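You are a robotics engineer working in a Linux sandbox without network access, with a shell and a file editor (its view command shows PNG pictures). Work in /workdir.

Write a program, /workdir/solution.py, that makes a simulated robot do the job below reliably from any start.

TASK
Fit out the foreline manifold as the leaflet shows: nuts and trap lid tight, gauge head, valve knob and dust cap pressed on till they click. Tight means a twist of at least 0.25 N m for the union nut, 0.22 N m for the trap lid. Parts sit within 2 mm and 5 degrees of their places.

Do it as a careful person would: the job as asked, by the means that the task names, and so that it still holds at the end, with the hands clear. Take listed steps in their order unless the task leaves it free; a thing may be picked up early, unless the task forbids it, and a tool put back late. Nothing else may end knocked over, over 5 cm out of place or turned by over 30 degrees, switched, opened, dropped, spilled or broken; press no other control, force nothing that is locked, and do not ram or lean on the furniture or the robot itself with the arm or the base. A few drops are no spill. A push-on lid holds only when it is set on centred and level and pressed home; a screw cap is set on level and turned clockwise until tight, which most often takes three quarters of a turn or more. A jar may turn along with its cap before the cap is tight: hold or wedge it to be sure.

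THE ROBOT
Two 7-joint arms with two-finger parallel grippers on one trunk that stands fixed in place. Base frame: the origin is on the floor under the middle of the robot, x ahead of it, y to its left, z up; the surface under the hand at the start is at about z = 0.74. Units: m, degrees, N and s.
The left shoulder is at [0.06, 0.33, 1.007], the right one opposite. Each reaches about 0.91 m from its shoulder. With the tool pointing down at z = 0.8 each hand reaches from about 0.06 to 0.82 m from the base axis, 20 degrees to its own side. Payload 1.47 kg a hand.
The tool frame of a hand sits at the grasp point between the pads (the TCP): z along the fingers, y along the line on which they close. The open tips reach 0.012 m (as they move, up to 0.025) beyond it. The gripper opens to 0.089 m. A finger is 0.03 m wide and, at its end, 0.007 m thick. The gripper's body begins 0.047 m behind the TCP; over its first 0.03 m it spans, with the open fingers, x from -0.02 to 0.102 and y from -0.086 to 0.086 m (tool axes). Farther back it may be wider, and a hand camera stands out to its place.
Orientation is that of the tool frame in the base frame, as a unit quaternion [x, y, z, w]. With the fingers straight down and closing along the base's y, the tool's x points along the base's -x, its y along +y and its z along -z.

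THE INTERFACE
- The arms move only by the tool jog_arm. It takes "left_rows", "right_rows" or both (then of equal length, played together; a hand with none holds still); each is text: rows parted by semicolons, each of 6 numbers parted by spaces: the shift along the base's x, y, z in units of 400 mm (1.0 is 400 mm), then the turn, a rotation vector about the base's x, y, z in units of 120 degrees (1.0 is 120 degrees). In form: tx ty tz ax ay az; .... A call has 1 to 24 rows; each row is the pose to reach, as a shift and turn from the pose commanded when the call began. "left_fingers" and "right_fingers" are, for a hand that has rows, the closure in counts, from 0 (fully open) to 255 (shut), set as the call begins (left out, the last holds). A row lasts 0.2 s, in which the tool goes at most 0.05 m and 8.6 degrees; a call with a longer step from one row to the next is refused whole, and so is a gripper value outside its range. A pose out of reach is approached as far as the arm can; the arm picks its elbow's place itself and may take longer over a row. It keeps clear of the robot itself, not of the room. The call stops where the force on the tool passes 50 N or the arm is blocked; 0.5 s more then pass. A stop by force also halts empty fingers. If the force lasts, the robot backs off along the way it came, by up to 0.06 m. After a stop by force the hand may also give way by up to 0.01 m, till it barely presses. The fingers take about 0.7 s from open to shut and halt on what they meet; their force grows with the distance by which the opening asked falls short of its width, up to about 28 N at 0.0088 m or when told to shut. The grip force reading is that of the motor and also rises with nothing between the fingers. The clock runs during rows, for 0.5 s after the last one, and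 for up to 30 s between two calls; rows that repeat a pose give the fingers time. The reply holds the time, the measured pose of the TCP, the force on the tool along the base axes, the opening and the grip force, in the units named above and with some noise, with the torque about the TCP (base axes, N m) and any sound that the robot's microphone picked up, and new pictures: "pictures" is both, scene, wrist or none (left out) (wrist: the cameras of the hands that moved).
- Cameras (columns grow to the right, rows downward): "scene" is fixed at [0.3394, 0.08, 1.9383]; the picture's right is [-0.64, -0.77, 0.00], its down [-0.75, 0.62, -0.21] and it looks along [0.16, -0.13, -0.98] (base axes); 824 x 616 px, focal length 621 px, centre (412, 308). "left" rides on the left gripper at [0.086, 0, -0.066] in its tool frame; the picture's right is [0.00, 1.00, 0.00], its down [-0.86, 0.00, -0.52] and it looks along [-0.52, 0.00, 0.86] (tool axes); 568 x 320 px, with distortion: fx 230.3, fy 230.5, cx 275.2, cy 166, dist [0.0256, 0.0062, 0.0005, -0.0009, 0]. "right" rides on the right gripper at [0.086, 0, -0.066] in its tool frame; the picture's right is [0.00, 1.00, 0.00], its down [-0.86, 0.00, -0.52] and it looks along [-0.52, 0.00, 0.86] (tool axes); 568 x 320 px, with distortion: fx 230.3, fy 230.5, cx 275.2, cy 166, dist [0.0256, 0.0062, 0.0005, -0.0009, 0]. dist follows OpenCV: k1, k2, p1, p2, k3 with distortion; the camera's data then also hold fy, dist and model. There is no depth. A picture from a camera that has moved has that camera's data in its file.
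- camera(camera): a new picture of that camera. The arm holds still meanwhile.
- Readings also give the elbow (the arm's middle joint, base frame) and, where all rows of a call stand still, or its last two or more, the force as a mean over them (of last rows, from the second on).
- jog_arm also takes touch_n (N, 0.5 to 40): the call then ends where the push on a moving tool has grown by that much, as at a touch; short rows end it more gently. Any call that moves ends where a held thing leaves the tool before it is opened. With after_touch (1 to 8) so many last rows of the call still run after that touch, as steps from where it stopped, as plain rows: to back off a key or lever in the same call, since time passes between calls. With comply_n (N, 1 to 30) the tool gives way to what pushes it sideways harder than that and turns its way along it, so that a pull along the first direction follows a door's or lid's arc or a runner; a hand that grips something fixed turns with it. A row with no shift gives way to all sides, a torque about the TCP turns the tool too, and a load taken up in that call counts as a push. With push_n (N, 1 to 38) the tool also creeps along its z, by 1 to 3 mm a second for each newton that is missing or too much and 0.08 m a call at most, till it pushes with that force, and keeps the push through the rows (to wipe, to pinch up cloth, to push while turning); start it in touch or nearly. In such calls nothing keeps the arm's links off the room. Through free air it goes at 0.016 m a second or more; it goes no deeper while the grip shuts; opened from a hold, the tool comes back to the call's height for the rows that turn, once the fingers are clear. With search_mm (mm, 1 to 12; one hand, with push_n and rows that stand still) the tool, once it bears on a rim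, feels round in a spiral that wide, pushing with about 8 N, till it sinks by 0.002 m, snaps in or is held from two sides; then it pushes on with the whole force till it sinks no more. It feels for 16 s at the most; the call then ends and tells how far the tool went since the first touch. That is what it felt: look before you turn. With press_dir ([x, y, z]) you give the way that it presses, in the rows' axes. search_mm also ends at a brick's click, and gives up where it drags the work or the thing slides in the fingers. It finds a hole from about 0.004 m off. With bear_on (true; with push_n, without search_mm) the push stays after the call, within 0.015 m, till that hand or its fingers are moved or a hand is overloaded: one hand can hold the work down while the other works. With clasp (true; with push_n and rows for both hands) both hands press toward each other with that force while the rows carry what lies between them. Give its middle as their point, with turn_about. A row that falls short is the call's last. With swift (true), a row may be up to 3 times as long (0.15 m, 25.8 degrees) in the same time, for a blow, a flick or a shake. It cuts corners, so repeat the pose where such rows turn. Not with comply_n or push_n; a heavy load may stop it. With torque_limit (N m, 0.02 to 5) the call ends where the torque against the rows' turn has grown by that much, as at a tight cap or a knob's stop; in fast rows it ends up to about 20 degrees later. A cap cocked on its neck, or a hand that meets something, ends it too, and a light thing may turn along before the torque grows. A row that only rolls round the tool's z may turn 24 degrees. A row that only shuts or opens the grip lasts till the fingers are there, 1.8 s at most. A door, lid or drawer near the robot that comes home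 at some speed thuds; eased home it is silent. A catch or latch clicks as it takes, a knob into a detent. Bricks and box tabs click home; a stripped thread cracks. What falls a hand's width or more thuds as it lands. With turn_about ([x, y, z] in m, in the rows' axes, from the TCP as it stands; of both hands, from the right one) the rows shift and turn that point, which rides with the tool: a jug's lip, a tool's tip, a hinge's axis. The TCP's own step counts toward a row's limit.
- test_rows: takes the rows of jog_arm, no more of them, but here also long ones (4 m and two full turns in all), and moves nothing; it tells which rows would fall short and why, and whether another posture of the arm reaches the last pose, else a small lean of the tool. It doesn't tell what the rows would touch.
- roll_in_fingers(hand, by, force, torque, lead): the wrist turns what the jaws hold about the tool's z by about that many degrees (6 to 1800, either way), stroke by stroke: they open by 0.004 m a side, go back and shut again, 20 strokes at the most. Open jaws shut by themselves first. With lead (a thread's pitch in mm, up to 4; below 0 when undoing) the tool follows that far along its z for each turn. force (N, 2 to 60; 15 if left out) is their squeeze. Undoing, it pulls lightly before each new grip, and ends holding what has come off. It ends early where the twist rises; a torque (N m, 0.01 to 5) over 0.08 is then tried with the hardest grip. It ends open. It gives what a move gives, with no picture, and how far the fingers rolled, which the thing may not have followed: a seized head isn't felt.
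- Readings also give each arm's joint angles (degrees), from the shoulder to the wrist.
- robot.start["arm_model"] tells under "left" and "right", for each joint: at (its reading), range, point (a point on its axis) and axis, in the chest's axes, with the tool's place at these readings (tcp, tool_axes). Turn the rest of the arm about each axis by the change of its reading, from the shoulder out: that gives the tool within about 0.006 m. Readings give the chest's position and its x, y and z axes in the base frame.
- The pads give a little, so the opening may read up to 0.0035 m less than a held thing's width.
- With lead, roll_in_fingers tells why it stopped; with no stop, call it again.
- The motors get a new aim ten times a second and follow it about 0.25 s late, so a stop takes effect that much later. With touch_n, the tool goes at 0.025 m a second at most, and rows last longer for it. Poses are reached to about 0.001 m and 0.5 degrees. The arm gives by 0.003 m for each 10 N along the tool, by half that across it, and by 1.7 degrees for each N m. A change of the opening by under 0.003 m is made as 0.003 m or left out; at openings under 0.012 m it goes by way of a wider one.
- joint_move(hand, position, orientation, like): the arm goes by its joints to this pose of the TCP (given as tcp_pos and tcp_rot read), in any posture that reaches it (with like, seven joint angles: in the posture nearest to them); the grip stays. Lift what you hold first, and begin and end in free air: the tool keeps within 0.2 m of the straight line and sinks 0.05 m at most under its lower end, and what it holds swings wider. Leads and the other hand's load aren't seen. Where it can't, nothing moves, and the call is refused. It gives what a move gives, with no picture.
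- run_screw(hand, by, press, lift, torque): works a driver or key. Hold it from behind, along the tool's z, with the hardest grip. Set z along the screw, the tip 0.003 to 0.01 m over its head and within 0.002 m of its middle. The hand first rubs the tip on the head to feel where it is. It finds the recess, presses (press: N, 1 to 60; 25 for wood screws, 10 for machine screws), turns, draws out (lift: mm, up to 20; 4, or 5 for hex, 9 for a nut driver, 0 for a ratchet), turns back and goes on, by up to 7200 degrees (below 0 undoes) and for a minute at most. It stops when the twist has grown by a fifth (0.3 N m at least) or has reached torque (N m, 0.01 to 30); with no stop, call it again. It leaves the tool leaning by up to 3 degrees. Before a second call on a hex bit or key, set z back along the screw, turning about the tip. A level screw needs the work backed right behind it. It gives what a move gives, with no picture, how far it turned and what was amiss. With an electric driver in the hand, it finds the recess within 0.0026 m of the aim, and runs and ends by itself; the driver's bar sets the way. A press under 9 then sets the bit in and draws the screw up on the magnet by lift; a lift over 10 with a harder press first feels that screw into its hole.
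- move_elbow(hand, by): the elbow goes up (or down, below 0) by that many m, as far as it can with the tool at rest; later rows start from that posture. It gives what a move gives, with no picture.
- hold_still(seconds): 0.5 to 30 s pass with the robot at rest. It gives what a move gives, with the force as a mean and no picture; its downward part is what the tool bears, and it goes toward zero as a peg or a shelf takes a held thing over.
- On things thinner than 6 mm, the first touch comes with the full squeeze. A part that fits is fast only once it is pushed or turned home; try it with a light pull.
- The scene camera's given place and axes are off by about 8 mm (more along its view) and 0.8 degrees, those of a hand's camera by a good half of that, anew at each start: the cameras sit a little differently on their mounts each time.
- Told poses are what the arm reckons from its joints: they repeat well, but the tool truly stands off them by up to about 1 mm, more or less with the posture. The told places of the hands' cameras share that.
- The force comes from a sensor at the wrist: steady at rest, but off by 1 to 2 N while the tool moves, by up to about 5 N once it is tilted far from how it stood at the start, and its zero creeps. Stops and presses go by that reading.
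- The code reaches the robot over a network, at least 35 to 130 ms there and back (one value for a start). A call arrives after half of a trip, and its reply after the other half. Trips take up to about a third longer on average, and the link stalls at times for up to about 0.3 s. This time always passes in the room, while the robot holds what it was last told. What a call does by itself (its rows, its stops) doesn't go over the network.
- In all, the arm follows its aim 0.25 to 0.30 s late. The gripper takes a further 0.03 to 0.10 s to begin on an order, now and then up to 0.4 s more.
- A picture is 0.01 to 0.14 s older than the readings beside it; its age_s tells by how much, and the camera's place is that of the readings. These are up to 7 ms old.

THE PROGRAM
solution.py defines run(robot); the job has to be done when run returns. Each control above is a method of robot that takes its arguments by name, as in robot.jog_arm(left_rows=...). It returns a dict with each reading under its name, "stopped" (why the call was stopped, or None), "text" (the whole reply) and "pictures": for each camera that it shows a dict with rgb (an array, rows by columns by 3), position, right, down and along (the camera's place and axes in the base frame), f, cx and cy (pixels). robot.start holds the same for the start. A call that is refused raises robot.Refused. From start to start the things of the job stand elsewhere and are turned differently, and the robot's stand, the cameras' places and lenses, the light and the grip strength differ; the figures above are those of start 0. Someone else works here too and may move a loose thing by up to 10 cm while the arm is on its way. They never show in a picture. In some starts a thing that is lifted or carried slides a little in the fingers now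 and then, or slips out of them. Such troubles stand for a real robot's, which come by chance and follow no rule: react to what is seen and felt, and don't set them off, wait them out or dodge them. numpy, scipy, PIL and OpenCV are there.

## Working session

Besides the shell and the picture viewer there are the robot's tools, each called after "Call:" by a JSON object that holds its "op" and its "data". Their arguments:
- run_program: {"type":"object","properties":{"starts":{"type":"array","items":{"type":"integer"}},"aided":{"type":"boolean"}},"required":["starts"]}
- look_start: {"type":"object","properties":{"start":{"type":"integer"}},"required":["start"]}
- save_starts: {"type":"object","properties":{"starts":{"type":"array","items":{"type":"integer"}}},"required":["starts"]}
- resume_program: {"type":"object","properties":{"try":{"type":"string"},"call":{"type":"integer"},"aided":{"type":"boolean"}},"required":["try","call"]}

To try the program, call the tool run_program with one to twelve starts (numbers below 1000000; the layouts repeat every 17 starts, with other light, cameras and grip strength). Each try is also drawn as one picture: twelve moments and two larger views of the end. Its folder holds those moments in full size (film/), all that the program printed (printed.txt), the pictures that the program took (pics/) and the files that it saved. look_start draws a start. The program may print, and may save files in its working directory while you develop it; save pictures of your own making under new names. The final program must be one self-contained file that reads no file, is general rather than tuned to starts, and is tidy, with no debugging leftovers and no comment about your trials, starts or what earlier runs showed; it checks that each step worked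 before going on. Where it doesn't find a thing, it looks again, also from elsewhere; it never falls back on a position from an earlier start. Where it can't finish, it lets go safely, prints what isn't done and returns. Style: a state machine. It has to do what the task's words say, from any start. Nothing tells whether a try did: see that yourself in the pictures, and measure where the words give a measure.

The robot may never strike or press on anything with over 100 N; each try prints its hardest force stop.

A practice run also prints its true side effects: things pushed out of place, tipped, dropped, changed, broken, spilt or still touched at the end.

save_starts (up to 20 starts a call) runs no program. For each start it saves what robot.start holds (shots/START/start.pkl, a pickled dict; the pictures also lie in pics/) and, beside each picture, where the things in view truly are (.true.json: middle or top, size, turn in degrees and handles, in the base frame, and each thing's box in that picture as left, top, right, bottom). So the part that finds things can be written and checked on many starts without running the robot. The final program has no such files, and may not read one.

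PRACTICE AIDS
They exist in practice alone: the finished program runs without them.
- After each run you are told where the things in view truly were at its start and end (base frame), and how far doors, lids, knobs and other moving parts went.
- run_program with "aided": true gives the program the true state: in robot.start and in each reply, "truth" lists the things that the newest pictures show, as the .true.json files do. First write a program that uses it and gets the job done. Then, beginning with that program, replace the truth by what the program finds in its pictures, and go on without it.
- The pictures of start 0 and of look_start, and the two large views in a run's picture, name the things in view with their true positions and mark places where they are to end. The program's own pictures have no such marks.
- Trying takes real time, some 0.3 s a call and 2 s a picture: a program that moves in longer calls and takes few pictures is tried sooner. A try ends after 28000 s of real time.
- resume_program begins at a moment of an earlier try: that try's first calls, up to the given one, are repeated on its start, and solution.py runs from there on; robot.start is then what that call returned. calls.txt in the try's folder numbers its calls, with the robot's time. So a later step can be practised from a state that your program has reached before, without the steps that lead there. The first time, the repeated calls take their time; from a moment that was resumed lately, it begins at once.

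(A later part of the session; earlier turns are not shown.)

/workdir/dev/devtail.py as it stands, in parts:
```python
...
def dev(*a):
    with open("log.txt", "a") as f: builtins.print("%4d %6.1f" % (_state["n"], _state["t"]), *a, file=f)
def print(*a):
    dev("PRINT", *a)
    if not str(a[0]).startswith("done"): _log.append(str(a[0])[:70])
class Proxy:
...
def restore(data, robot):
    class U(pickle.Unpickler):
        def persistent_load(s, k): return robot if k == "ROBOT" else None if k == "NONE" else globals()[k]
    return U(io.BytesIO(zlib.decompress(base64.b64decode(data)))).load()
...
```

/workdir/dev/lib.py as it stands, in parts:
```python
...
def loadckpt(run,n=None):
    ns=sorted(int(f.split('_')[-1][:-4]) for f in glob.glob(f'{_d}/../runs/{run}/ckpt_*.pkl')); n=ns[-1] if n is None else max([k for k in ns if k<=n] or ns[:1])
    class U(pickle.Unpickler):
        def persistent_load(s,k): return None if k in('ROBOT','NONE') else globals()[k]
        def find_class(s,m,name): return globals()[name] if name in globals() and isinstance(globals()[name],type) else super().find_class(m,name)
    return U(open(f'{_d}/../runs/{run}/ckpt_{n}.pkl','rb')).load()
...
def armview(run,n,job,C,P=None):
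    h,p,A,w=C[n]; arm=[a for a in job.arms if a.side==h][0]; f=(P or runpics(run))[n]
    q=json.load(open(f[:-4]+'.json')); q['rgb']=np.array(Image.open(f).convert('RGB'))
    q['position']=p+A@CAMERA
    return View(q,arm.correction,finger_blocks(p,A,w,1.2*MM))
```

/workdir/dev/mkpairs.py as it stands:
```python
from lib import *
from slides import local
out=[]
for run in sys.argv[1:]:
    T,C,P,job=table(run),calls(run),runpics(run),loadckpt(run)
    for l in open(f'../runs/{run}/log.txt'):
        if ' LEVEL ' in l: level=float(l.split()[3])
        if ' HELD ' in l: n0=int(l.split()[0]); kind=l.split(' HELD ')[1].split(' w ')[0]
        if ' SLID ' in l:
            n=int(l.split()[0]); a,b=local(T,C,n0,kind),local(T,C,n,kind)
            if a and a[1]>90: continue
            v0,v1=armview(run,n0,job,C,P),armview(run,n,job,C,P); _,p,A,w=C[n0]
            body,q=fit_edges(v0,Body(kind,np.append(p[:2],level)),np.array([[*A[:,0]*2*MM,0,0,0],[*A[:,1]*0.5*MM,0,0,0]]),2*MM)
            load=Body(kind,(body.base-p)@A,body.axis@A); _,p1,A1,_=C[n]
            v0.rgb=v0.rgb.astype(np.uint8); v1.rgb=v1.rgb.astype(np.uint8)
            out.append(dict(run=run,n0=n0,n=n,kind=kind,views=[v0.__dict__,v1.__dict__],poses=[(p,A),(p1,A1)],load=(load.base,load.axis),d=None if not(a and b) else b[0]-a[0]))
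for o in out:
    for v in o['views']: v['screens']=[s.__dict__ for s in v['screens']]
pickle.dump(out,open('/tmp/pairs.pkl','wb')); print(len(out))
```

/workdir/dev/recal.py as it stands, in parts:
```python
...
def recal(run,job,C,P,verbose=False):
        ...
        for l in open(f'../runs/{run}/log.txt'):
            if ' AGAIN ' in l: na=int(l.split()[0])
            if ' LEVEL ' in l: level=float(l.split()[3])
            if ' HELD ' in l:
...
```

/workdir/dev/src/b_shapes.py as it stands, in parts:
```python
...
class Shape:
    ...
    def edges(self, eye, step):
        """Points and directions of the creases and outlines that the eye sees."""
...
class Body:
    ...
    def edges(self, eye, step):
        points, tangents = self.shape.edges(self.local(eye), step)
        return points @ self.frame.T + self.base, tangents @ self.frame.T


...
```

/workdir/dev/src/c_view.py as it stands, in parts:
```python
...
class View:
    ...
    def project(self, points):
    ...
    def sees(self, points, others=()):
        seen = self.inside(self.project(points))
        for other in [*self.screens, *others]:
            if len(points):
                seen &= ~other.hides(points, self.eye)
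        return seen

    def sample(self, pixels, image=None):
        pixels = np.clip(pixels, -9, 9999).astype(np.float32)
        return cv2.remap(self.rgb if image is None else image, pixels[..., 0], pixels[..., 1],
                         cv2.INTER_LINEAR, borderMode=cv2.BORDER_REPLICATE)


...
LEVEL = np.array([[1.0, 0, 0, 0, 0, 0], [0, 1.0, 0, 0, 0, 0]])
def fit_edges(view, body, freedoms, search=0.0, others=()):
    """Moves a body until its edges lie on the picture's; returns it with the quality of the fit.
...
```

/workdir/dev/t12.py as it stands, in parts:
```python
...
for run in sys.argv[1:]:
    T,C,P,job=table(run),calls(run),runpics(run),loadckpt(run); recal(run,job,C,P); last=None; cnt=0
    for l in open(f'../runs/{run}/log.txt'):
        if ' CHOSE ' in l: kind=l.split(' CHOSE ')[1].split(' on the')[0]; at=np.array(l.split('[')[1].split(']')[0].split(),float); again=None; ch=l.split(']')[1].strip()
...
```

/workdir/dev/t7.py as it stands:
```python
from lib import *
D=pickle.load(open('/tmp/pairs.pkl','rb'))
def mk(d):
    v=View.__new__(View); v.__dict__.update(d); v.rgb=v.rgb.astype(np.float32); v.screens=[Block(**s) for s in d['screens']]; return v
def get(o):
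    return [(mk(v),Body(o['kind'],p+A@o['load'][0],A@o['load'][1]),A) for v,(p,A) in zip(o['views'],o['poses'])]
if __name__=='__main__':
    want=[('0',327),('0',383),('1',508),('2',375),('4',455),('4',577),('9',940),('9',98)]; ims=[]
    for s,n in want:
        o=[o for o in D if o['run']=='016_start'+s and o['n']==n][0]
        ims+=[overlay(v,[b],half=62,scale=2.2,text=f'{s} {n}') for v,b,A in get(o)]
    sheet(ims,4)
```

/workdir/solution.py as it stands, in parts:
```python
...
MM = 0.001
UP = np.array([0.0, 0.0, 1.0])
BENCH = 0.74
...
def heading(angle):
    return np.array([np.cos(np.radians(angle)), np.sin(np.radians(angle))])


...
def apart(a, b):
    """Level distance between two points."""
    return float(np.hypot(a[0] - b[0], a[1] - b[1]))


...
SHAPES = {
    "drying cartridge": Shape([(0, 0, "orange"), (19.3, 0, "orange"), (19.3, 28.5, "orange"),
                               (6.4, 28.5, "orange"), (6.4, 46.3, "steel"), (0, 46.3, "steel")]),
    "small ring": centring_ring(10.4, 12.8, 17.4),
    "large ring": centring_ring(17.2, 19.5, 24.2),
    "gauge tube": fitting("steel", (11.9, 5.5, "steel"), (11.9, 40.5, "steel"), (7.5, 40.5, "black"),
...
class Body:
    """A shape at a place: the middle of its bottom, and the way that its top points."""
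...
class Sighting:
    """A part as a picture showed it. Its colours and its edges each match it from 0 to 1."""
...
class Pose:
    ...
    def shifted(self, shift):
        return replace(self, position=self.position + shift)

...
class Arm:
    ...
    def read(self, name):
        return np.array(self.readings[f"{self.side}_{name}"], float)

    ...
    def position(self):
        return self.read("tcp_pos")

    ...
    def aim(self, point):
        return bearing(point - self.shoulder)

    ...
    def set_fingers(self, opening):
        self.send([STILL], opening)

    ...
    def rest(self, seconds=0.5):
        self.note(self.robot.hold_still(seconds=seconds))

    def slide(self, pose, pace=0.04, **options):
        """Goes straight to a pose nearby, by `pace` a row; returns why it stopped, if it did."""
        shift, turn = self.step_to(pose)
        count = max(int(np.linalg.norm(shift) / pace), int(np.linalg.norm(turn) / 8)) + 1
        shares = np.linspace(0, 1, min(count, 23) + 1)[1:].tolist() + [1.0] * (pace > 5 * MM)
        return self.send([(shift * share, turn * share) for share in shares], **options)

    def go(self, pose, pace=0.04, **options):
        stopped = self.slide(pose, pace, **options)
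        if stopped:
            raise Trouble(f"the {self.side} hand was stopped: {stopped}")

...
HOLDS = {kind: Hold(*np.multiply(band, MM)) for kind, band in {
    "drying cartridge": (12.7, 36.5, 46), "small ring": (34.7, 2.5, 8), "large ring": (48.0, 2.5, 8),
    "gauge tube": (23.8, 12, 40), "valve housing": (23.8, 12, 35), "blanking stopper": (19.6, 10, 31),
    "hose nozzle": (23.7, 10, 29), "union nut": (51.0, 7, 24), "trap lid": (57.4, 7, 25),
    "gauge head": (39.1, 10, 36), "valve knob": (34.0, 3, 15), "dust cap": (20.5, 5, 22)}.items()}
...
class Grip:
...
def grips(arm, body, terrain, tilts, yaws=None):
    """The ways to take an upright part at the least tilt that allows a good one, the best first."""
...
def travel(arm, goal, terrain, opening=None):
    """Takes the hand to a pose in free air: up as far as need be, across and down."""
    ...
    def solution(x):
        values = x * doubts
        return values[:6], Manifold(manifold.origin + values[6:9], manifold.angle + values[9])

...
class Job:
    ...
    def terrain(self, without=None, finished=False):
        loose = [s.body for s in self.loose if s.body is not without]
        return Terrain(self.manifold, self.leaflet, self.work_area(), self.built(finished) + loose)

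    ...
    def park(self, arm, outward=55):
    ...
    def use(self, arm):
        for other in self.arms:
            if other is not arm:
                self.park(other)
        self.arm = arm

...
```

View /tmp/a.png

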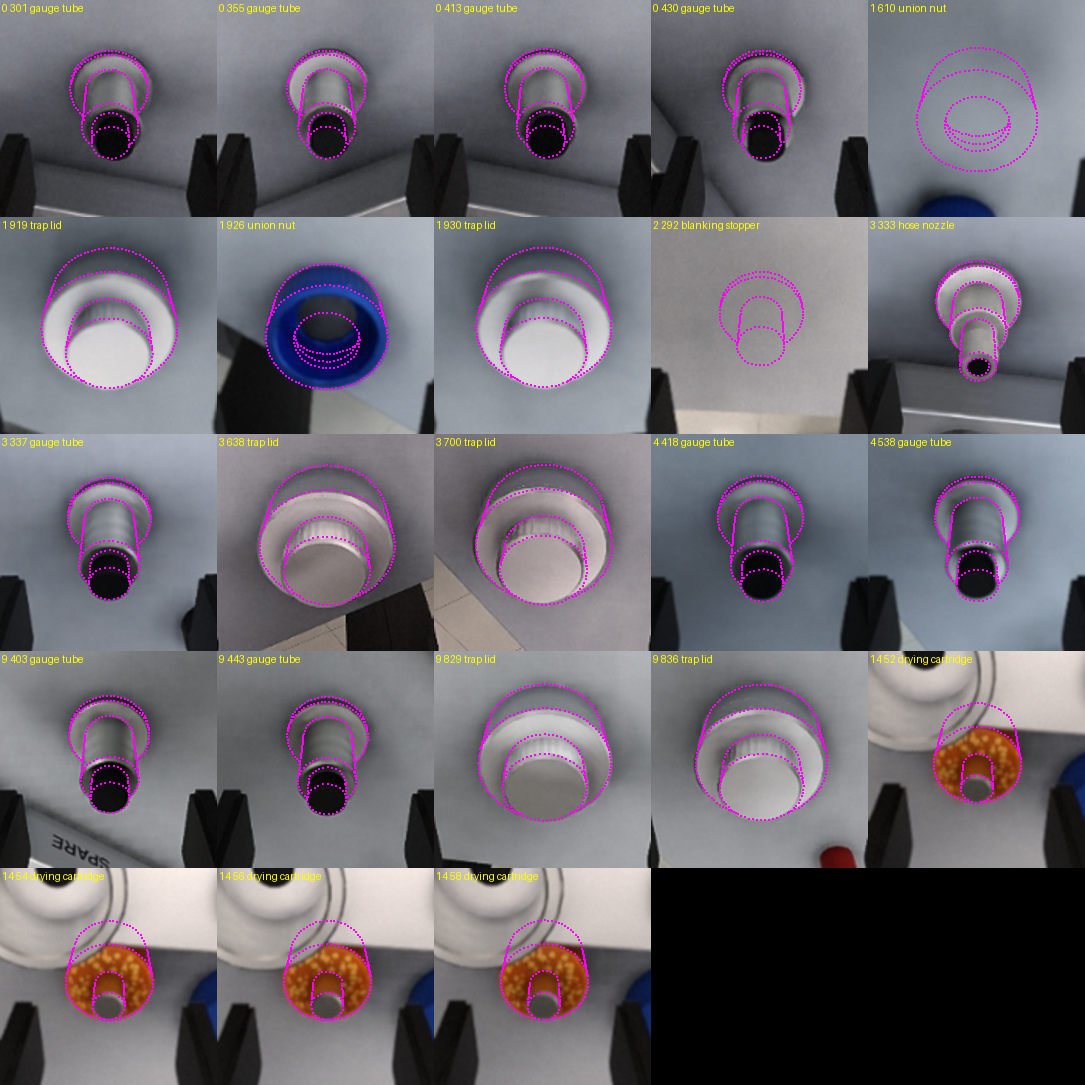

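```bash
cd /workdir/dev; cat > e9.py <<'E'
NAMES={'small centring ring':'small ring','large centring ring':'large ring'}
def things(q):
    t=q["truth"]; return t["things"] if isinstance(t,dict) else t
def run(robot):
    robot=Proxy(robot); key=tuple(np.round(robot.start["pictures"]["scene"]["position"],3))
    job=restore(CK[key],robot); R=dict(robot.start)
    for a in job.arms: a.readings=R
    job.arm=None
    for a in job.arms: job.park(a)
    R.update(robot.camera(camera="scene")); rng=np.random.default_rng(1); bad=set(); n=0; drops=0
    extra=[s for s in job.loose if s.body.kind in("trap lid","dust cap")]
    def update():
        th=things(R); L=[]
        for t in th:
            k=NAMES.get(t["name"],t["name"])
            if k in SHAPES and t["centre"][2]>0.7: L.append((Sighting(Body(k,np.append(t["centre"][:2],BENCH)),1,1,1,MM),t["tilt"],t["centre"]))
        job.loose=[l[0] for l in L]+extra; return L
    while _state["t"]<1100:
        L=update(); opts=[]
        for s,tilt,c in [L[i] for i in rng.permutation(len(L))]:
            if "ring" in s.body.kind or 5<tilt<175 or c[2]>0.775 or (tilt>90 and s.body.kind not in("union nut","gauge head","valve knob")): continue
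            g=[g for a in ([job.arm] if job.arm and n%24 else job.arms) for g in grips(a,s.body,job.terrain(s.body),[0]) if g.clearance>6*MM]
            if g: opts=g; break
        if not opts: n=0; continue
        g=opts[0]; arm=g.arm; kind=g.body.kind; job.use(arm)
        try:
            travel(arm,g.above,job.terrain(),g.opening)
            near=[l for l in update() if apart(l[0].body.base,g.body.base)<0.002]
            if not near: dev("MOVED",kind); continue
            for rep in range(4):
                n+=1; soft=n%2; arm.go(g.pose,0.02); arm.set_fingers(HOLDS[kind].width-3.5*MM if soft else 0.0)
                w=arm.opening; f=float(arm.read("grasp_force")); p0=np.array(min(update(),key=lambda l:apart(l[2],g.pose.position))[2]); t0=_state["t"]
                top=g.pose.shifted(UP*0.09); side=top.shifted(np.append(-0.1*heading(arm.aim(top.position)),0)); why=None
                for i,pose in enumerate((top,side,top,g.pose.shifted(UP*0.012))):
                    why=arm.slide(pose)
                    if why: break
                if why:
                    at=arm.position; t1=_state["t"]; arm.rest(2.5); th=[t for t in things(R) if NAMES.get(t["name"],t["name"])==kind]
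                    t=min(th,key=lambda t:apart(t["centre"],at)); drops+=1
                    dev("DROP",n,"soft" if soft else "hard",kind,"f %.0f leg %d dt %.1f h %.0f"%(f,i,t1-t0,(at[2]-g.pose.position[2])*1e3),"moved %.0f"%(apart(t["centre"],at)*1e3),((np.array(t["centre"])-at)@arm.axes*1e3).round(0)[:2],"z",t["centre"][2],"tilt",tilt,"->",t["tilt"],arm.sounds,why[20:60]); arm.sounds.clear()
                    arm.set_fingers(g.opening); break
                p1=np.array(min(update(),key=lambda l:apart(l[2],g.pose.position))[2]); d=(p1-p0-(arm.position-g.pose.position))@arm.axes*1e3
                dev("CYCLE",n,"soft" if soft else "hard",kind,"f %.0f w %.4f"%(f,w),d.round(0),"SLIDE"*int(d[2]>1.8))
                arm.slide(g.pose.shifted(UP*max(d[2],0)*MM),4*MM); arm.set_fingers(g.opening)
            arm.go(g.above)
        except Trouble as e: dev("TROUBLE",e); arm.set_fingers(g.opening)
    builtins.print(n,"cycles",drops,"drops")
E
cat > mkexp.py <<'E'
import glob,sys,pickle,base64,zlib,os,numpy as np
s=''.join(open(f).read() for f in sorted(glob.glob('src/*.py')))+open('devtail.py').read()+open(sys.argv[1]).read(); CK={}
for run in sys.argv[2:]:
    st=run.split('start')[1]; d=pickle.load(open(f'../shots/{st}/start.pkl','rb'))
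    n=min(int(f.split('_')[-1][:-4]) for f in glob.glob(f'../runs/{run}/ckpt_*.pkl'))
    CK[tuple(float(v) for v in np.round(d['pictures']['scene']['position'],3))]=base64.b64encode(zlib.compress(open(f'../runs/{run}/ckpt_{n}.pkl','rb').read())).decode()
s+='CK=%r\n'%CK; compile(s,'s','exec'); open('../solution.py','w').write(s)
E
python mkexp.py e9.py 016_start{0,1,4,10}
```

```text
(no output)
```

Call:
{"op": "run_program", "data": {"starts": [0,1,4,10], "aided": true}}

```text
start 0: the program ran to its end; ended at 1105 s after 818 calls; force stops 0; side effects: none; picture: runs/017_start0/film.png
truly, at the start (base frame, m): small centring ring middle [0.511, 0.255, 0.745], turned -144.0 degrees; gauge tube middle [0.76, -0.162, 0.766], turned -23.0 degrees; small centring ring middle [0.766, -0.029, 0.745], turned 54.0 degrees; valve housing middle [0.574, -0.007, 0.763], turned -149.0 degrees; small centring ring middle [0.49, -0.319, 0.745], turned 146.0 degrees; blanking stopper middle [0.873, -0.435, 0.756], turned 163.0 degrees; small centring ring middle [0.812, 0.136, 0.745], turned 20.0 degrees; hose nozzle middle [0.786, -0.273, 0.765], turned 32.0 degrees; drying cartridge middle [0.756, 0.213, 0.763], turned 0.0 degrees; large centring ring middle [0.67, 0.24, 0.745], turned 176.0 degrees; union nut middle [0.681, 0.109, 0.752], turned -176.0 degrees; union nut middle [0.506, 0.125, 0.752], turned -63.0 degrees; union nut middle [0.501, -0.065, 0.752], turned -96.0 degrees; union nut middle [0.6, 0.121, 0.752], turned 167.0 degrees; gauge head middle [0.51, -0.249, 0.758], turned 42.0 degrees; valve knob middle [0.696, -0.409, 0.748], turned 164.0 degrees
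truly, at the end (base frame, m): small centring ring middle [0.511, 0.255, 0.745], turned -144.0 degrees; gauge tube middle [0.76, -0.162, 0.766], turned -23.0 degrees; small centring ring middle [0.766, -0.029, 0.745], turned 54.0 degrees; valve housing middle [0.583, -0.023, 0.763], turned -130.0 degrees; small centring ring middle [0.49, -0.319, 0.745], turned 146.0 degrees; blanking stopper middle [0.873, -0.435, 0.756], turned 163.0 degrees; small centring ring middle [0.812, 0.136, 0.745], turned 20.0 degrees; hose nozzle middle [0.786, -0.273, 0.765], turned 32.0 degrees; drying cartridge middle [0.756, 0.213, 0.763], turned 0.0 degrees; large centring ring middle [0.67, 0.24, 0.745], turned 176.0 degrees; union nut middle [0.681, 0.109, 0.752], turned -176.0 degrees; union nut middle [0.52, 0.182, 0.752], turned -60.0 degrees; union nut middle [0.469, -0.038, 0.752], turned -103.0 degrees; union nut middle [0.624, 0.113, 0.752], turned 161.0 degrees; gauge head middle [0.513, -0.255, 0.758], turned 45.0 degrees; valve knob middle [0.613, -0.396, 0.757], turned -81.0 degrees
97 cycles 6 drops

start 1: the program ran to its end; ended at 1142 s after 793 calls; force stops 0; side effects: none; picture: runs/017_start1/film.png
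truly, at the start (base frame, m): small centring ring middle [0.38, 0.049, 0.745], turned -70.0 degrees; gauge tube middle [0.429, -0.098, 0.766], turned -109.0 degrees; small centring ring middle [0.661, 0.209, 0.745], turned 48.0 degrees; valve housing middle [0.547, -0.291, 0.763], turned 36.0 degrees; small centring ring middle [0.67, 0.039, 0.745], turned 127.0 degrees; blanking stopper middle [0.671, -0.102, 0.756], turned -172.0 degrees; small centring ring middle [0.493, 0.09, 0.745], turned 104.0 degrees; hose nozzle middle [0.432, -0.259, 0.765], turned -135.0 degrees; drying cartridge middle [0.405, 0.357, 0.763], turned 16.0 degrees; large centring ring middle [0.494, 0.351, 0.745], turned 124.0 degrees; union nut middle [0.436, 0.249, 0.752], turned -119.0 degrees; union nut middle [0.752, 0.382, 0.752], turned -123.0 degrees; union nut middle [0.477, 0.161, 0.752], turned -146.0 degrees; union nut middle [0.339, -0.044, 0.752], turned 50.0 degrees; gauge head middle [0.461, 0.007, 0.758], turned 116.0 degrees; valve knob middle [0.374, -0.171, 0.748], turned -133.0 degrees
truly, at the end (base frame, m): small centring ring middle [0.38, 0.049, 0.745], turned -70.0 degrees; gauge tube middle [0.382, -0.125, 0.755], turned -47.0 degrees; small centring ring middle [0.661, 0.209, 0.745], turned 48.0 degrees; valve housing middle [0.547, -0.29, 0.763], turned 36.0 degrees; small centring ring middle [0.67, 0.039, 0.745], turned 127.0 degrees; blanking stopper middle [0.681, -0.095, 0.756], turned -165.0 degrees; small centring ring middle [0.493, 0.09, 0.745], turned 104.0 degrees; hose nozzle middle [0.432, -0.259, 0.765], turned -137.0 degrees; drying cartridge middle [0.405, 0.357, 0.763], turned 16.0 degrees; large centring ring middle [0.494, 0.351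, 0.745], turned 124.0 degrees; union nut middle [0.437, 0.25, 0.752], turned -118.0 degrees; union nut middle [0.752, 0.382, 0.752], turned -123.0 degrees; union nut middle [0.47, 0.166, 0.752], turned -145.0 degrees; union nut middle [0.39, 0.002, 0.752], turned 50.0 degrees; gauge head middle [0.484, -0.093, 0.76], turned -12.0 degrees; valve knob middle [0.373, -0.173, 0.748], turned -134.0 degrees
93 cycles 3 drops

start 4: the program ran to its end; ended at 1126 s after 802 calls; force stops 0; side effects: none; picture: runs/017_start4/film.png
truly, at the start (base frame, m): small centring ring middle [0.569, -0.109, 0.745], turned 101.0 degrees; gauge tube middle [0.668, -0.3, 0.766], turned -170.0 degrees; small centring ring middle [0.56, 0.189, 0.745], turned 39.0 degrees; valve housing middle [0.566, -0.208, 0.763], turned -48.0 degrees; small centring ring middle [0.493, -0.148, 0.745], turned 74.0 degrees; blanking stopper middle [0.516, -0.4, 0.756], turned 26.0 degrees; small centring ring middle [0.587, -0.301, 0.745], turned -169.0 degrees; hose nozzle middle [0.774, -0.004, 0.765], turned -138.0 degrees; drying cartridge middle [0.585, 0.348, 0.763], turned 140.0 degrees; large centring ring middle [0.785, 0.316, 0.745], turned -107.0 degrees; union nut middle [0.667, 0.311, 0.752], turned 135.0 degrees; union nut middle [0.522, 0.078, 0.752], turned -112.0 degrees; union nut middle [0.568, -0.015, 0.752], turned -84.0 degrees; union nut middle [0.779, 0.144, 0.752], turned 35.0 degrees; gauge head middle [0.497, -0.259, 0.758], turned -76.0 degrees; valve knob middle [0.597, -0.408, 0.748], turned -21.0 degrees
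truly, at the end (base frame, m): small centring ring middle [0.569, -0.109, 0.745], turned 101.0 degrees; gauge tube middle [0.672, -0.301, 0.766], turned -154.0 degrees; small centring ring middle [0.56, 0.189, 0.745], turned 39.0 degrees; valve housing middle [0.566, -0.212, 0.763], turned -39.0 degrees; small centring ring middle [0.493, -0.148, 0.745], turned 74.0 degrees; blanking stopper middle [0.518, -0.4, 0.756], turned 26.0 degrees; small centring ring middle [0.587, -0.301, 0.745], turned -169.0 degrees; hose nozzle middle [0.774, -0.004, 0.765], turned -138.0 degrees; drying cartridge middle [0.585, 0.348, 0.763], turned 140.0 degrees; large centring ring middle [0.785, 0.316, 0.745], turned -107.0 degrees; union nut middle [0.667, 0.311, 0.752], turned 135.0 degrees; union nut middle [0.507, 0.164, 0.752], turned -116.0 degrees; union nut middle [0.552, 0.039, 0.752], turned -92.0 degrees; union nut middle [0.779, 0.144, 0.752], turned 35.0 degrees; gauge head middle [0.501, -0.259, 0.758], turned -67.0 degrees; valve knob middle [0.599, -0.408, 0.748], turned -21.0 degrees
94 cycles 2 drops

start 10: the program ran to its end; ended at 1119 s after 818 calls; force stops 0; side effects: none; picture: runs/017_start10/film.png
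truly, at the start (base frame, m): small centring ring middle [0.486, 0.239, 0.745], turned 20.0 degrees; gauge tube middle [0.896, -0.318, 0.766], turned -134.0 degrees; small centring ring middle [0.759, -0.043, 0.745], turned 156.0 degrees; valve housing middle [0.574, -0.162, 0.763], turned 14.0 degrees; small centring ring middle [0.5, -0.099, 0.745], turned 19.0 degrees; blanking stopper middle [0.692, -0.447, 0.756], turned -139.0 degrees; small centring ring middle [0.593, -0.092, 0.745], turned -17.0 degrees; hose nozzle middle [0.581, -0.015, 0.765], turned 142.0 degrees; drying cartridge middle [0.756, -0.13, 0.763], turned 128.0 degrees; large centring ring middle [0.599, 0.111, 0.745], turned 9.0 degrees; union nut middle [0.734, 0.187, 0.752], turned -57.0 degrees; union nut middle [0.645, 0.205, 0.752], turned -71.0 degrees; union nut middle [0.518, 0.068, 0.752], turned -57.0 degrees; union nut middle [0.492, -0.027, 0.752], turned -71.0 degrees; gauge head middle [0.472, -0.289, 0.758], turned -157.0 degrees; valve knob middle [0.754, -0.239, 0.748], turned -159.0 degrees
truly, at the end (base frame, m): small centring ring middle [0.486, 0.239, 0.745], turned 20.0 degrees; gauge tube middle [0.896, -0.318, 0.766], turned -134.0 degrees; small centring ring middle [0.759, -0.043, 0.745], turned 156.0 degrees; valve housing middle [0.604, -0.189, 0.763], turned 16.0 degrees; small centring ring middle [0.5, -0.099, 0.745], turned 19.0 degrees; blanking stopper middle [0.765, -0.418, 0.756], turned -136.0 degrees; small centring ring middle [0.593, -0.092, 0.745], turned -17.0 degrees; hose nozzle middle [0.582, -0.016, 0.765], turned 146.0 degrees; drying cartridge middle [0.756, -0.13, 0.763], turned 128.0 degrees; large centring ring middle [0.599,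 0.111, 0.745], turned 9.0 degrees; union nut middle [0.734, 0.187, 0.752], turned -57.0 degrees; union nut middle [0.645, 0.205, 0.752], turned -71.0 degrees; union nut middle [0.521, 0.062, 0.752], turned -52.0 degrees; union nut middle [0.501, -0.035, 0.752], turned -81.0 degrees; gauge head middle [0.47, -0.293, 0.758], turned -157.0 degrees; valve knob middle [0.759, -0.243, 0.748], turned -158.0 degrees
96 cycles 2 drops
```

```bash
cd /workdir/runs; for s in 0 1 4 10; do echo == $s; grep -E "DROP|SLIDE|TROUBLE|MOVED" 017_start$s/log.txt | cut -c1-150; done;  grep CYCLE 017_start0/log.txt | head -6
```

```text
== 0
  68   97.2 DROP 8 hard union nut f 28 leg 0 dt 1.7 h 90 moved 26 [22. 13.] z 0.752 tilt 0 -> 0 [] ght hand): the held thing left the tool;
 117  163.8 DROP 14 hard union nut f 27 leg 0 dt 1.5 h 91 moved 57 [ 16. -55.] z 0.752 tilt 0 -> 0 [] ght hand): the held thing left the tool;
 252  339.8 CYCLE 30 hard valve knob f 28 w 0.0336 [-1. -0.  3.] SLIDE
 320  430.1 CYCLE 38 hard union nut f 28 w 0.0504 [ 1. -1.  5.] SLIDE
 354  474.9 DROP 42 hard valve knob f 28 leg 1 dt 2.9 h 89 moved 16 [14.  9.] z 0.757 tilt 0 -> 90 ['heard: thud'] ght hand): the held thing left the 
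 413  559.8 CYCLE 49 soft gauge head f 18 w 0.0393 [0. 1. 2.] SLIDE
 515  697.2 CYCLE 61 soft gauge head f 17 w 0.0393 [0. 1. 3.] SLIDE
 540  734.6 DROP 64 hard valve housing f 28 leg 0 dt 1.2 h 89 moved 22 [12. 19.] z 0.763 tilt 0 -> 0 [] ght hand): the held thing left the tool;
 617  838.8 CYCLE 73 soft union nut f 16 w 0.0504 [-0.  1.  3.] SLIDE
 631  858.0 DROP 75 soft union nut f 17 leg 0 dt 1.4 h 90 moved 43 [-43.  -3.] z 0.752 tilt 0 -> 0 [] ght hand): the held thing left the tool;
 680  927.6 DROP 81 soft gauge head f 19 leg 0 dt 1.2 h 90 moved 13 [10.  9.] z 0.758 tilt 0 -> 0 [] ght hand): the held thing left the tool;
 781 1059.3 CYCLE 93 soft valve housing f 17 w 0.0237 [0. 0. 3.] SLIDE
== 1
  40   64.0 MOVED union nut
 200  295.7 DROP 23 soft gauge tube f 17 leg 2 dt 4.4 h 90 moved 56 [ 22. -51.] z 0.755 tilt 0 -> 103 [] ght hand): the held thing left the tool;
 265  388.0 DROP 31 soft gauge head f 18 leg 0 dt 1.5 h 91 moved 103 [-47.  92.] z 0.76 tilt 0 -> 90 [] ght hand): the held thing left the tool;
 366  534.8 CYCLE 43 soft union nut f 17 w 0.0503 [ 1. -1.  5.] SLIDE
 469  681.0 CYCLE 55 soft union nut f 17 w 0.0503 [-1.  0.  3.] SLIDE
 655  946.0 DROP 77 soft blanking stopper f 18 leg 0 dt 1.4 h 90 moved 12 [-1. 12.] z 0.756 tilt 0 -> 0 [] ght hand): the held thing left the tool;
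 680  982.3 CYCLE 80 hard union nut f 28 w 0.0503 [-0. -0.  5.] SLIDE
== 4
 155  222.7 DROP 18 hard union nut f 28 leg 0 dt 1.5 h 90 moved 35 [ 12. -33.] z 0.752 tilt 0 -> 0 [] ght hand): the held thing left the tool;
 266  373.8 CYCLE 31 soft gauge head f 19 w 0.0400 [ 1.  0. 14.] SLIDE
 342  480.9 CYCLE 40 hard valve knob f 28 w 0.0332 [ 1. -0.  4.] SLIDE
 350  491.6 CYCLE 41 soft valve knob f 17 w 0.0332 [-1.  0.  4.] SLIDE
 358  502.0 CYCLE 42 hard valve knob f 28 w 0.0332 [0. 1. 5.] SLIDE
 426  601.3 CYCLE 50 hard gauge tube f 28 w 0.0236 [ 1. -1.  4.] SLIDE
 504  706.7 CYCLE 59 soft gauge head f 18 w 0.0392 [ 1. -0.  5.] SLIDE
 567  790.3 MOVED union nut
 630  882.1 DROP 74 hard union nut f 28 leg 0 dt 1.2 h 90 moved 22 [21. -5.] z 0.752 tilt 0 -> 0 [] ght hand): the held thing left the tool;
 697  976.0 CYCLE 82 hard gauge head f 28 w 0.0392 [ 0. -1.  3.] SLIDE
 765 1073.9 CYCLE 90 hard gauge tube f 29 w 0.0236 [ 0. -1.  2.] SLIDE
== 10
  78  114.5 DROP 9 soft union nut f 17 leg 0 dt 1.2 h 91 moved 12 [-0. 12.] z 0.752 tilt 0 -> 0 [] ght hand): the held thing left the tool;
 257  360.5 CYCLE 30 hard gauge head f 27 w 0.0399 [-1.  1.  8.] SLIDE
 273  381.7 CYCLE 32 hard gauge head f 28 w 0.0399 [ 1. -1. 11.] SLIDE
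 470  647.3 CYCLE 55 soft blanking stopper f 18 w 0.0201 [-0. -1.  2.] SLIDE
 544  744.2 DROP 64 hard valve housing f 28 leg 0 dt 1.4 h 90 moved 37 [ 5. 37.] z 0.763 tilt 0 -> 0 [] ght hand): the held thing left the tool;
 799 1091.9 CYCLE 94 hard hose nozzle f 28 w 0.0236 [0. 0. 2.] SLIDE
  12   22.1 CYCLE 1 soft union nut f 17 w 0.0516 [ 1. -1. -0.] 
  20   32.1 CYCLE 2 hard union nut f 28 w 0.0516 [-1. -0. -0.] 
  28   42.4 CYCLE 3 soft union nut f 17 w 0.0516 [-0. -1.  0.] 
  36   52.5 CYCLE 4 hard union nut f 27 w 0.0513 [ 0. -1.  0.] 
  46   66.4 CYCLE 5 soft union nut f 17 w 0.0516 [-0. -1. -0.] 
  54   77.0 CYCLE 6 hard union nut f 28 w 0.0516 [ 1.  0. -0.] 
```

```bash
cd /workdir/dev
python - <<'E'
s=open('mkpairs.py').read()
s=s.replace("from slides import local","from slides import local\nfrom recal import recal").replace("loadckpt(run)\n","loadckpt(run); recal(run,job,C,P)\n")
s=s.replace("""        if ' LEVEL '""","""        if ' AGAIN ' in l: na=int(l.split()[0])
        if ' LEVEL '""")
s=s.replace("body,q=fit_edges(v0,Body(kind,np.append(p[:2],level)),np.array([[*A[:,0]*2*MM,0,0,0],[*A[:,1]*0.5*MM,0,0,0]]),2*MM)",
"body,q=fit_edges(armview(run,na,job,C,P),Body(kind,np.append(p[:2],level)),LEVEL*2*MM,3*MM); body.base-=A[:,1]*((body.base-p)@A[:,1])")
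open('mkpairs.py','w').write(s)
E
python mkpairs.py 016_start{0,1,2,3,4,9,10}
cat > t13.py <<'E'
from t7 import *
def grads(view):
    t=np.log(view.rgb+25); t=cv2.GaussianBlur(t,(0,0),0.9)
    return cv2.Sobel(t,-1,0,1,ksize=3)/8
def curve(o):
    (v0,b0,A0),(v1,b1,A1)=get(o); ds=np.arange(-2,16,0.5)*MM
    p,tg=b0.edges(v0.eye,0.8*MM); p=p[v0.sees(p)]; loc=(p-b0.base)@A0
    g0,g1=grads(v0),grads(v1); band=np.stack([np.zeros(9),np.arange(-4,5)*0.6],1)
    ref=v0.sample(v0.project(p)[:,None]+band,g0); ref=np.tanh(ref/0.04); out=[]
    for d in ds:
        q=b1.base+(loc+[0,0,d])@A1.T; ok=v1.sees(q)
        now=np.tanh(v1.sample(v1.project(q)[:,None]+band,g1)/0.04)
        out.append((ref[ok]*now[ok]).sum()/np.sqrt((ref**2).sum()*(now[ok]**2).sum()+1e-9))
    return ds,np.array(out)
R=[]
for o in D:
    ds,c=curve(o); near=c[np.abs(ds)<1.1*MM].max(); k=c.argmax(); true=o['d'][2] if o['d'] is not None else 9.9
    R.append((c[k]-near,near))
    if abs(ds[k])>0.8*MM or true>1.5 or near<0.4: print(o['run'][9:],o['n'],o['kind'],'true %.1f  best %.1f (%.2f) near %.2f'%(true,ds[k]*1e3,c[k],near))
print(np.percentile([r[1] for r in R],[10,25,50,75]))
E
python t13.py
```

```text
141
0 70 drying cartridge true 0.1  best 0.5 (0.39) near 0.39
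0 291 valve housing true -0.1  best 0.0 (0.29) near 0.29
0 327 hose nozzle true 0.9  best 2.0 (0.52) near 0.45
0 383 blanking stopper true 4.5  best 0.0 (0.64) near 0.64
1 96 drying cartridge true 3.9  best 15.5 (0.39) near 0.17
1 126 drying cartridge true 1.0  best 15.5 (0.33) near 0.27
1 395 gauge tube true -0.1  best 6.0 (0.26) near 0.25
1 447 valve housing true -0.2  best 5.5 (0.34) near 0.23
1 490 blanking stopper true -0.0  best 15.5 (0.46) near 0.33
1 508 blanking stopper true -0.4  best 6.0 (0.28) near 0.20
1 526 blanking stopper true -0.2  best 5.0 (0.24) near 0.17
1 671 union nut true -0.4  best -1.5 (0.46) near 0.45
1 783 union nut true 6.4  best 6.0 (0.60) near 0.16
2 259 gauge tube true 0.1  best 0.5 (0.35) near 0.35
2 303 blanking stopper true -0.1  best 11.5 (0.44) near 0.32
2 321 blanking stopper true -0.9  best 1.0 (0.37) near 0.37
2 339 blanking stopper true -0.3  best 13.5 (0.39) near 0.26
2 357 blanking stopper true -0.0  best 11.5 (0.39) near 0.37
2 375 blanking stopper true -0.5  best 11.5 (0.48) near 0.30
2 393 blanking stopper true -0.7  best 12.0 (0.40) near 0.31
2 411 blanking stopper true -0.5  best 12.5 (0.46) near 0.33
2 432 hose nozzle true -0.2  best 1.0 (0.49) near 0.49
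2 455 trap lid true 9.9  best 0.0 (0.55) near 0.55
2 827 dust cap true 9.9  best -0.5 (0.45) near 0.45
3 305 blanking stopper true -0.4  best 11.0 (0.44) near 0.27
3 323 blanking stopper true -0.1  best 12.0 (0.45) near 0.26
3 368 valve housing true -0.1  best 0.5 (0.22) near 0.22
3 428 gauge tube true -0.2  best 7.0 (0.31) near 0.19
4 69 drying cartridge true 0.6  best 15.5 (0.31) near 0.19
4 353 valve housing true 0.4  best 0.0 (0.36) near 0.36
4 372 blanking stopper true -0.0  best 9.0 (0.45) near 0.32
4 435 gauge tube true 0.2  best 0.0 (0.31) near 0.31
4 495 gauge tube true 2.0  best 2.5 (0.43) near 0.04
4 515 gauge tube true -0.5  best 0.0 (0.39) near 0.39
4 557 gauge tube true -0.3  best 0.0 (0.38) near 0.38
4 577 gauge tube true 2.9  best 2.5 (0.44) near 0.09
9 414 valve housing true -0.4  best 0.0 (0.24) near 0.24
9 434 blanking stopper true -0.0  best 11.5 (0.48) near 0.36
9 454 blanking stopper true -0.2  best 13.0 (0.40) near 0.30
9 475 gauge tube true 0.0  best 0.0 (0.21) near 0.21
9 496 hose nozzle true -0.4  best 5.0 (0.29) near 0.23
9 517 union nut true 0.0  best -1.0 (0.55) near 0.55
10 313 small ring true 0.4  best -0.5 (0.37) near 0.37
10 332 valve housing true 5.0  best 11.5 (0.28) near 0.06
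10 368 blanking stopper true -0.4  best 15.5 (0.45) near 0.18
10 386 blanking stopper true 0.0  best 10.0 (0.42) near 0.41
[0.2408 0.3761 0.5646 0.668 ]
```

```bash
cd /workdir/runs; grep -E "^(19[89]|20[0-9]) " 016_start4/calls.log | cut -c1-175; grep -E "^ (19[0-9]|20[0-9]) " 016_start4/log.txt | grep -E "CHOSE|LEVEL|AGAIN" | cut -c1-150; for n in 200 201 202 203 204 205 206 207 208 209; do grep "^$n " 016_start4/truth.log | grep -o "('large centring ring[^)]*)" ; done; grep -E "^(22[0-4]) " 016_start10/calls.log | cut -c1-175;  grep -E "^ (21[0-9]|22[0-4]) " 016_start10/log.txt | grep -E "CHOSE|LEVEL|AGAIN" | cut -c1-150;
```

```text
198 288.4 jog_arm {'left_rows': 18, 'left_fingers': 70} [0.7847, 0.3114, 0.8807] [0.858, -0.506, 0.076, 0.043] [0.4, 0.3, 0.9] [-0.05, 0.08, -0.01] 0.0648 [-6.3, 58.7, 12.3, 4
199 289.6 jog_arm {'left_rows': 3} [0.7846, 0.3127, 0.8234] [0.856, -0.51, 0.073, 0.046] [0.3, -0.2, 0.6] [0.04, 0.05, 0.01] 0.0648 [-6.8, 61.3, 12.3, 49.1, -2.0, 65.9, -62.0]
200 290.4 jog_arm {'pictures': 'wrist', 'left_rows': 1} [0.7847, 0.3126, 0.8237] [0.856, -0.51, 0.073, 0.046] [0.4, 0.0, 0.9] [0.01, 0.06, 0.01] 0.0648 [-6.8, 61.2, 12.3, 49.1
201 291.6 jog_arm {'left_rows': 2} [0.7875, 0.312, 0.8241] [0.858, -0.506, 0.077, 0.042] [0.3, 0.1, 0.7] [0.0, 0.05, 0.0] 0.0648 [-6.6, 61.5, 12.1, 48.7, -2.1, 65.4, -61.5] [0
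202 294.7 jog_arm {'touch_n': 4, 'left_rows': 12} [0.7881, 0.3125, 0.7652] [0.858, -0.506, 0.073, 0.045] [0.6, 0.0, 0.6] [0.0, 0.08, 0.0] 0.0648 [-6.5, 66.8, 11.9, 48.5, -2.3,
203 297.0 jog_arm {'touch_n': 3, 'left_rows': 7} [0.7879, 0.3127, 0.762] [0.856, -0.509, 0.074, 0.045] [-0.1, -0.5, 1.5] [0.11, 0.02, 0.02] 0.0648 [-6.5, 67.0, 11.9, 48.7, -2.
204 298.1 jog_arm {'left_rows': 2} [0.7872, 0.3125, 0.7667] [0.858, -0.506, 0.077, 0.048] [0.3, 0.0, 0.7] [0.01, 0.04, 0.0] 0.0648 [-6.9, 66.0, 12.2, 50.1, -2.0, 59.9, -62.4] 
205 299.5 jog_arm {'left_rows': 1, 'left_fingers': 254} [0.7872, 0.3125, 0.7666] [0.858, -0.506, 0.077, 0.048] [0.8, 0.0, 0.0] [-0.02, 0.12, -0.01] 0.0 [-6.9, 66.0, 12.2, 50.0
206 300.8 jog_arm {'left_rows': 1, 'left_fingers': 70} [0.7872, 0.3121, 0.7665] [0.858, -0.506, 0.076, 0.047] [0.4, 0.1, 0.6] [-0.02, 0.07, 0.0] 0.064 [-6.7, 66.1, 12.0, 49.8,
207 302.0 jog_arm {'left_rows': 3} [0.7869, 0.312, 0.8225] [0.858, -0.506, 0.077, 0.044] [0.2, -0.2, 0.6] [0.02, 0.03, 0.0] 0.064 [-6.8, 61.5, 12.3, 49.0, -2.0, 65.2, -61.6] [
208 304.1 jog_arm {'left_rows': 7, 'left_fingers': 90} [0.7841, 0.3162, 0.8243] [0.982, -0.184, 0.044, 0.007] [-0.2, 0.3, 0.5] [-0.06, -0.02, 0.0] 0.058 [-0.3, 59.8, 2.0, 50.4
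209 304.9 jog_arm {'pictures': 'wrist', 'left_rows': 1} [0.7842, 0.3163, 0.8241] [0.982, -0.185, 0.044, 0.007] [-0.1, 0.3, 0.6] [-0.06, -0.01, 0.01] 0.058 [-0.4, 59.9, 2.1, 50
 195  277.5 CHOSE large ring on the trap port left [0.7834 0.3145 0.74  ] yaw -61 tilt 10 clr 14.2 cost 10.6 relay 
 200  290.4 AGAIN [2.7 0.7 0. ] 0.014226783228547674
 203  297.0 LEVEL 0.7399 [-0.1 -0.5  1.5] [ 0.0004  0.0002 -0.0047]
 206  300.8 CHOSE large ring on the trap port left [0.7861 0.3151 0.74  ] yaw -21 tilt 5 clr 6.0 cost 13.3 relay 
 209  304.9 CHOSE large ring on the trap port left [0.7704 0.2252 0.74  ] yaw -58 tilt 5 clr 22.3 cost 5.6 relay 
('large centring ring', [0.785, 0.316, 0.745], 0)
('large centring ring', [0.785, 0.316, 0.745], 0)
('large centring ring', [0.768, 0.225, 0.745], 0)
('large centring ring', [0.768, 0.225, 0.745], 0)
('large centring ring', [0.768, 0.225, 0.745], 0)
('large centring ring', [0.768, 0.225, 0.745], 0)
('large centring ring', [0.768, 0.225, 0.745], 0)
('large centring ring', [0.768, 0.225, 0.745], 0)
('large centring ring', [0.768, 0.225, 0.745], 0)
('large centring ring', [0.768, 0.225, 0.745], 0)
220 363.3 jog_arm {'touch_n': 4, 'right_rows': 12} [0.5939, -0.0905, 0.7658] [0.957, 0.291, 0.0, -0.001] [1.0, 0.0, 0.2] [0.01, 0.15, -0.01] 0.0437 [23.1, 37.0, 1.2, 99.9, -0.
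221 364.8 jog_arm {'touch_n': 3, 'right_rows': 6} [0.5931, -0.0912, 0.7643] [0.957, 0.291, 0.0, -0.001] [0.9, -0.1, 0.5] [0.01, 0.15, -0.01] 0.0437 [23.1, 37.0, 1.2, 100.2, -0
222 365.8 jog_arm {'right_rows': 2} [0.5946, -0.0918, 0.768] [0.956, 0.293, 0.0, 0.002] [1.0, -0.1, 0.0] [0.01, 0.14, -0.02] 0.0437 [23.1, 36.9, 1.1, 99.7, -1.2, 43.6, -9.3] [
223 367.0 jog_arm {'right_rows': 1, 'right_fingers': 254} [0.5941, -0.0914, 0.768] [0.956, 0.293, -0.001, 0.001] [1.1, 0.1, 0.1] [-0.01, 0.15, -0.01] 0.0 [23.2, 36.8, 1.1, 99.
224 368.2 jog_arm {'right_rows': 1, 'right_fingers': 129} [0.5941, -0.0914, 0.768] [0.956, 0.293, -0.001, 0.001] [0.9, 0.2, -0.2] [-0.03, 0.13, -0.02] 0.0437 [23.2, 36.8, 1.1,
 213  344.6 CHOSE small ring on the vent port right [ 0.5922 -0.0924  0.74  ] yaw 34 tilt 0 clr 8.3 cost 12.9  
 218  358.9 AGAIN [1.3 0.7 0. ] 0.008316480527761762
 221  364.8 LEVEL 0.7408 [ 0.9 -0.1  0.5] [-0.0005  0.0005 -0.0026]
 224  368.2 CHOSE small ring on the vent port right [ 0.5936 -0.0917  0.74  ] yaw -16 tilt 0 clr 6.4 cost 11.3  
```

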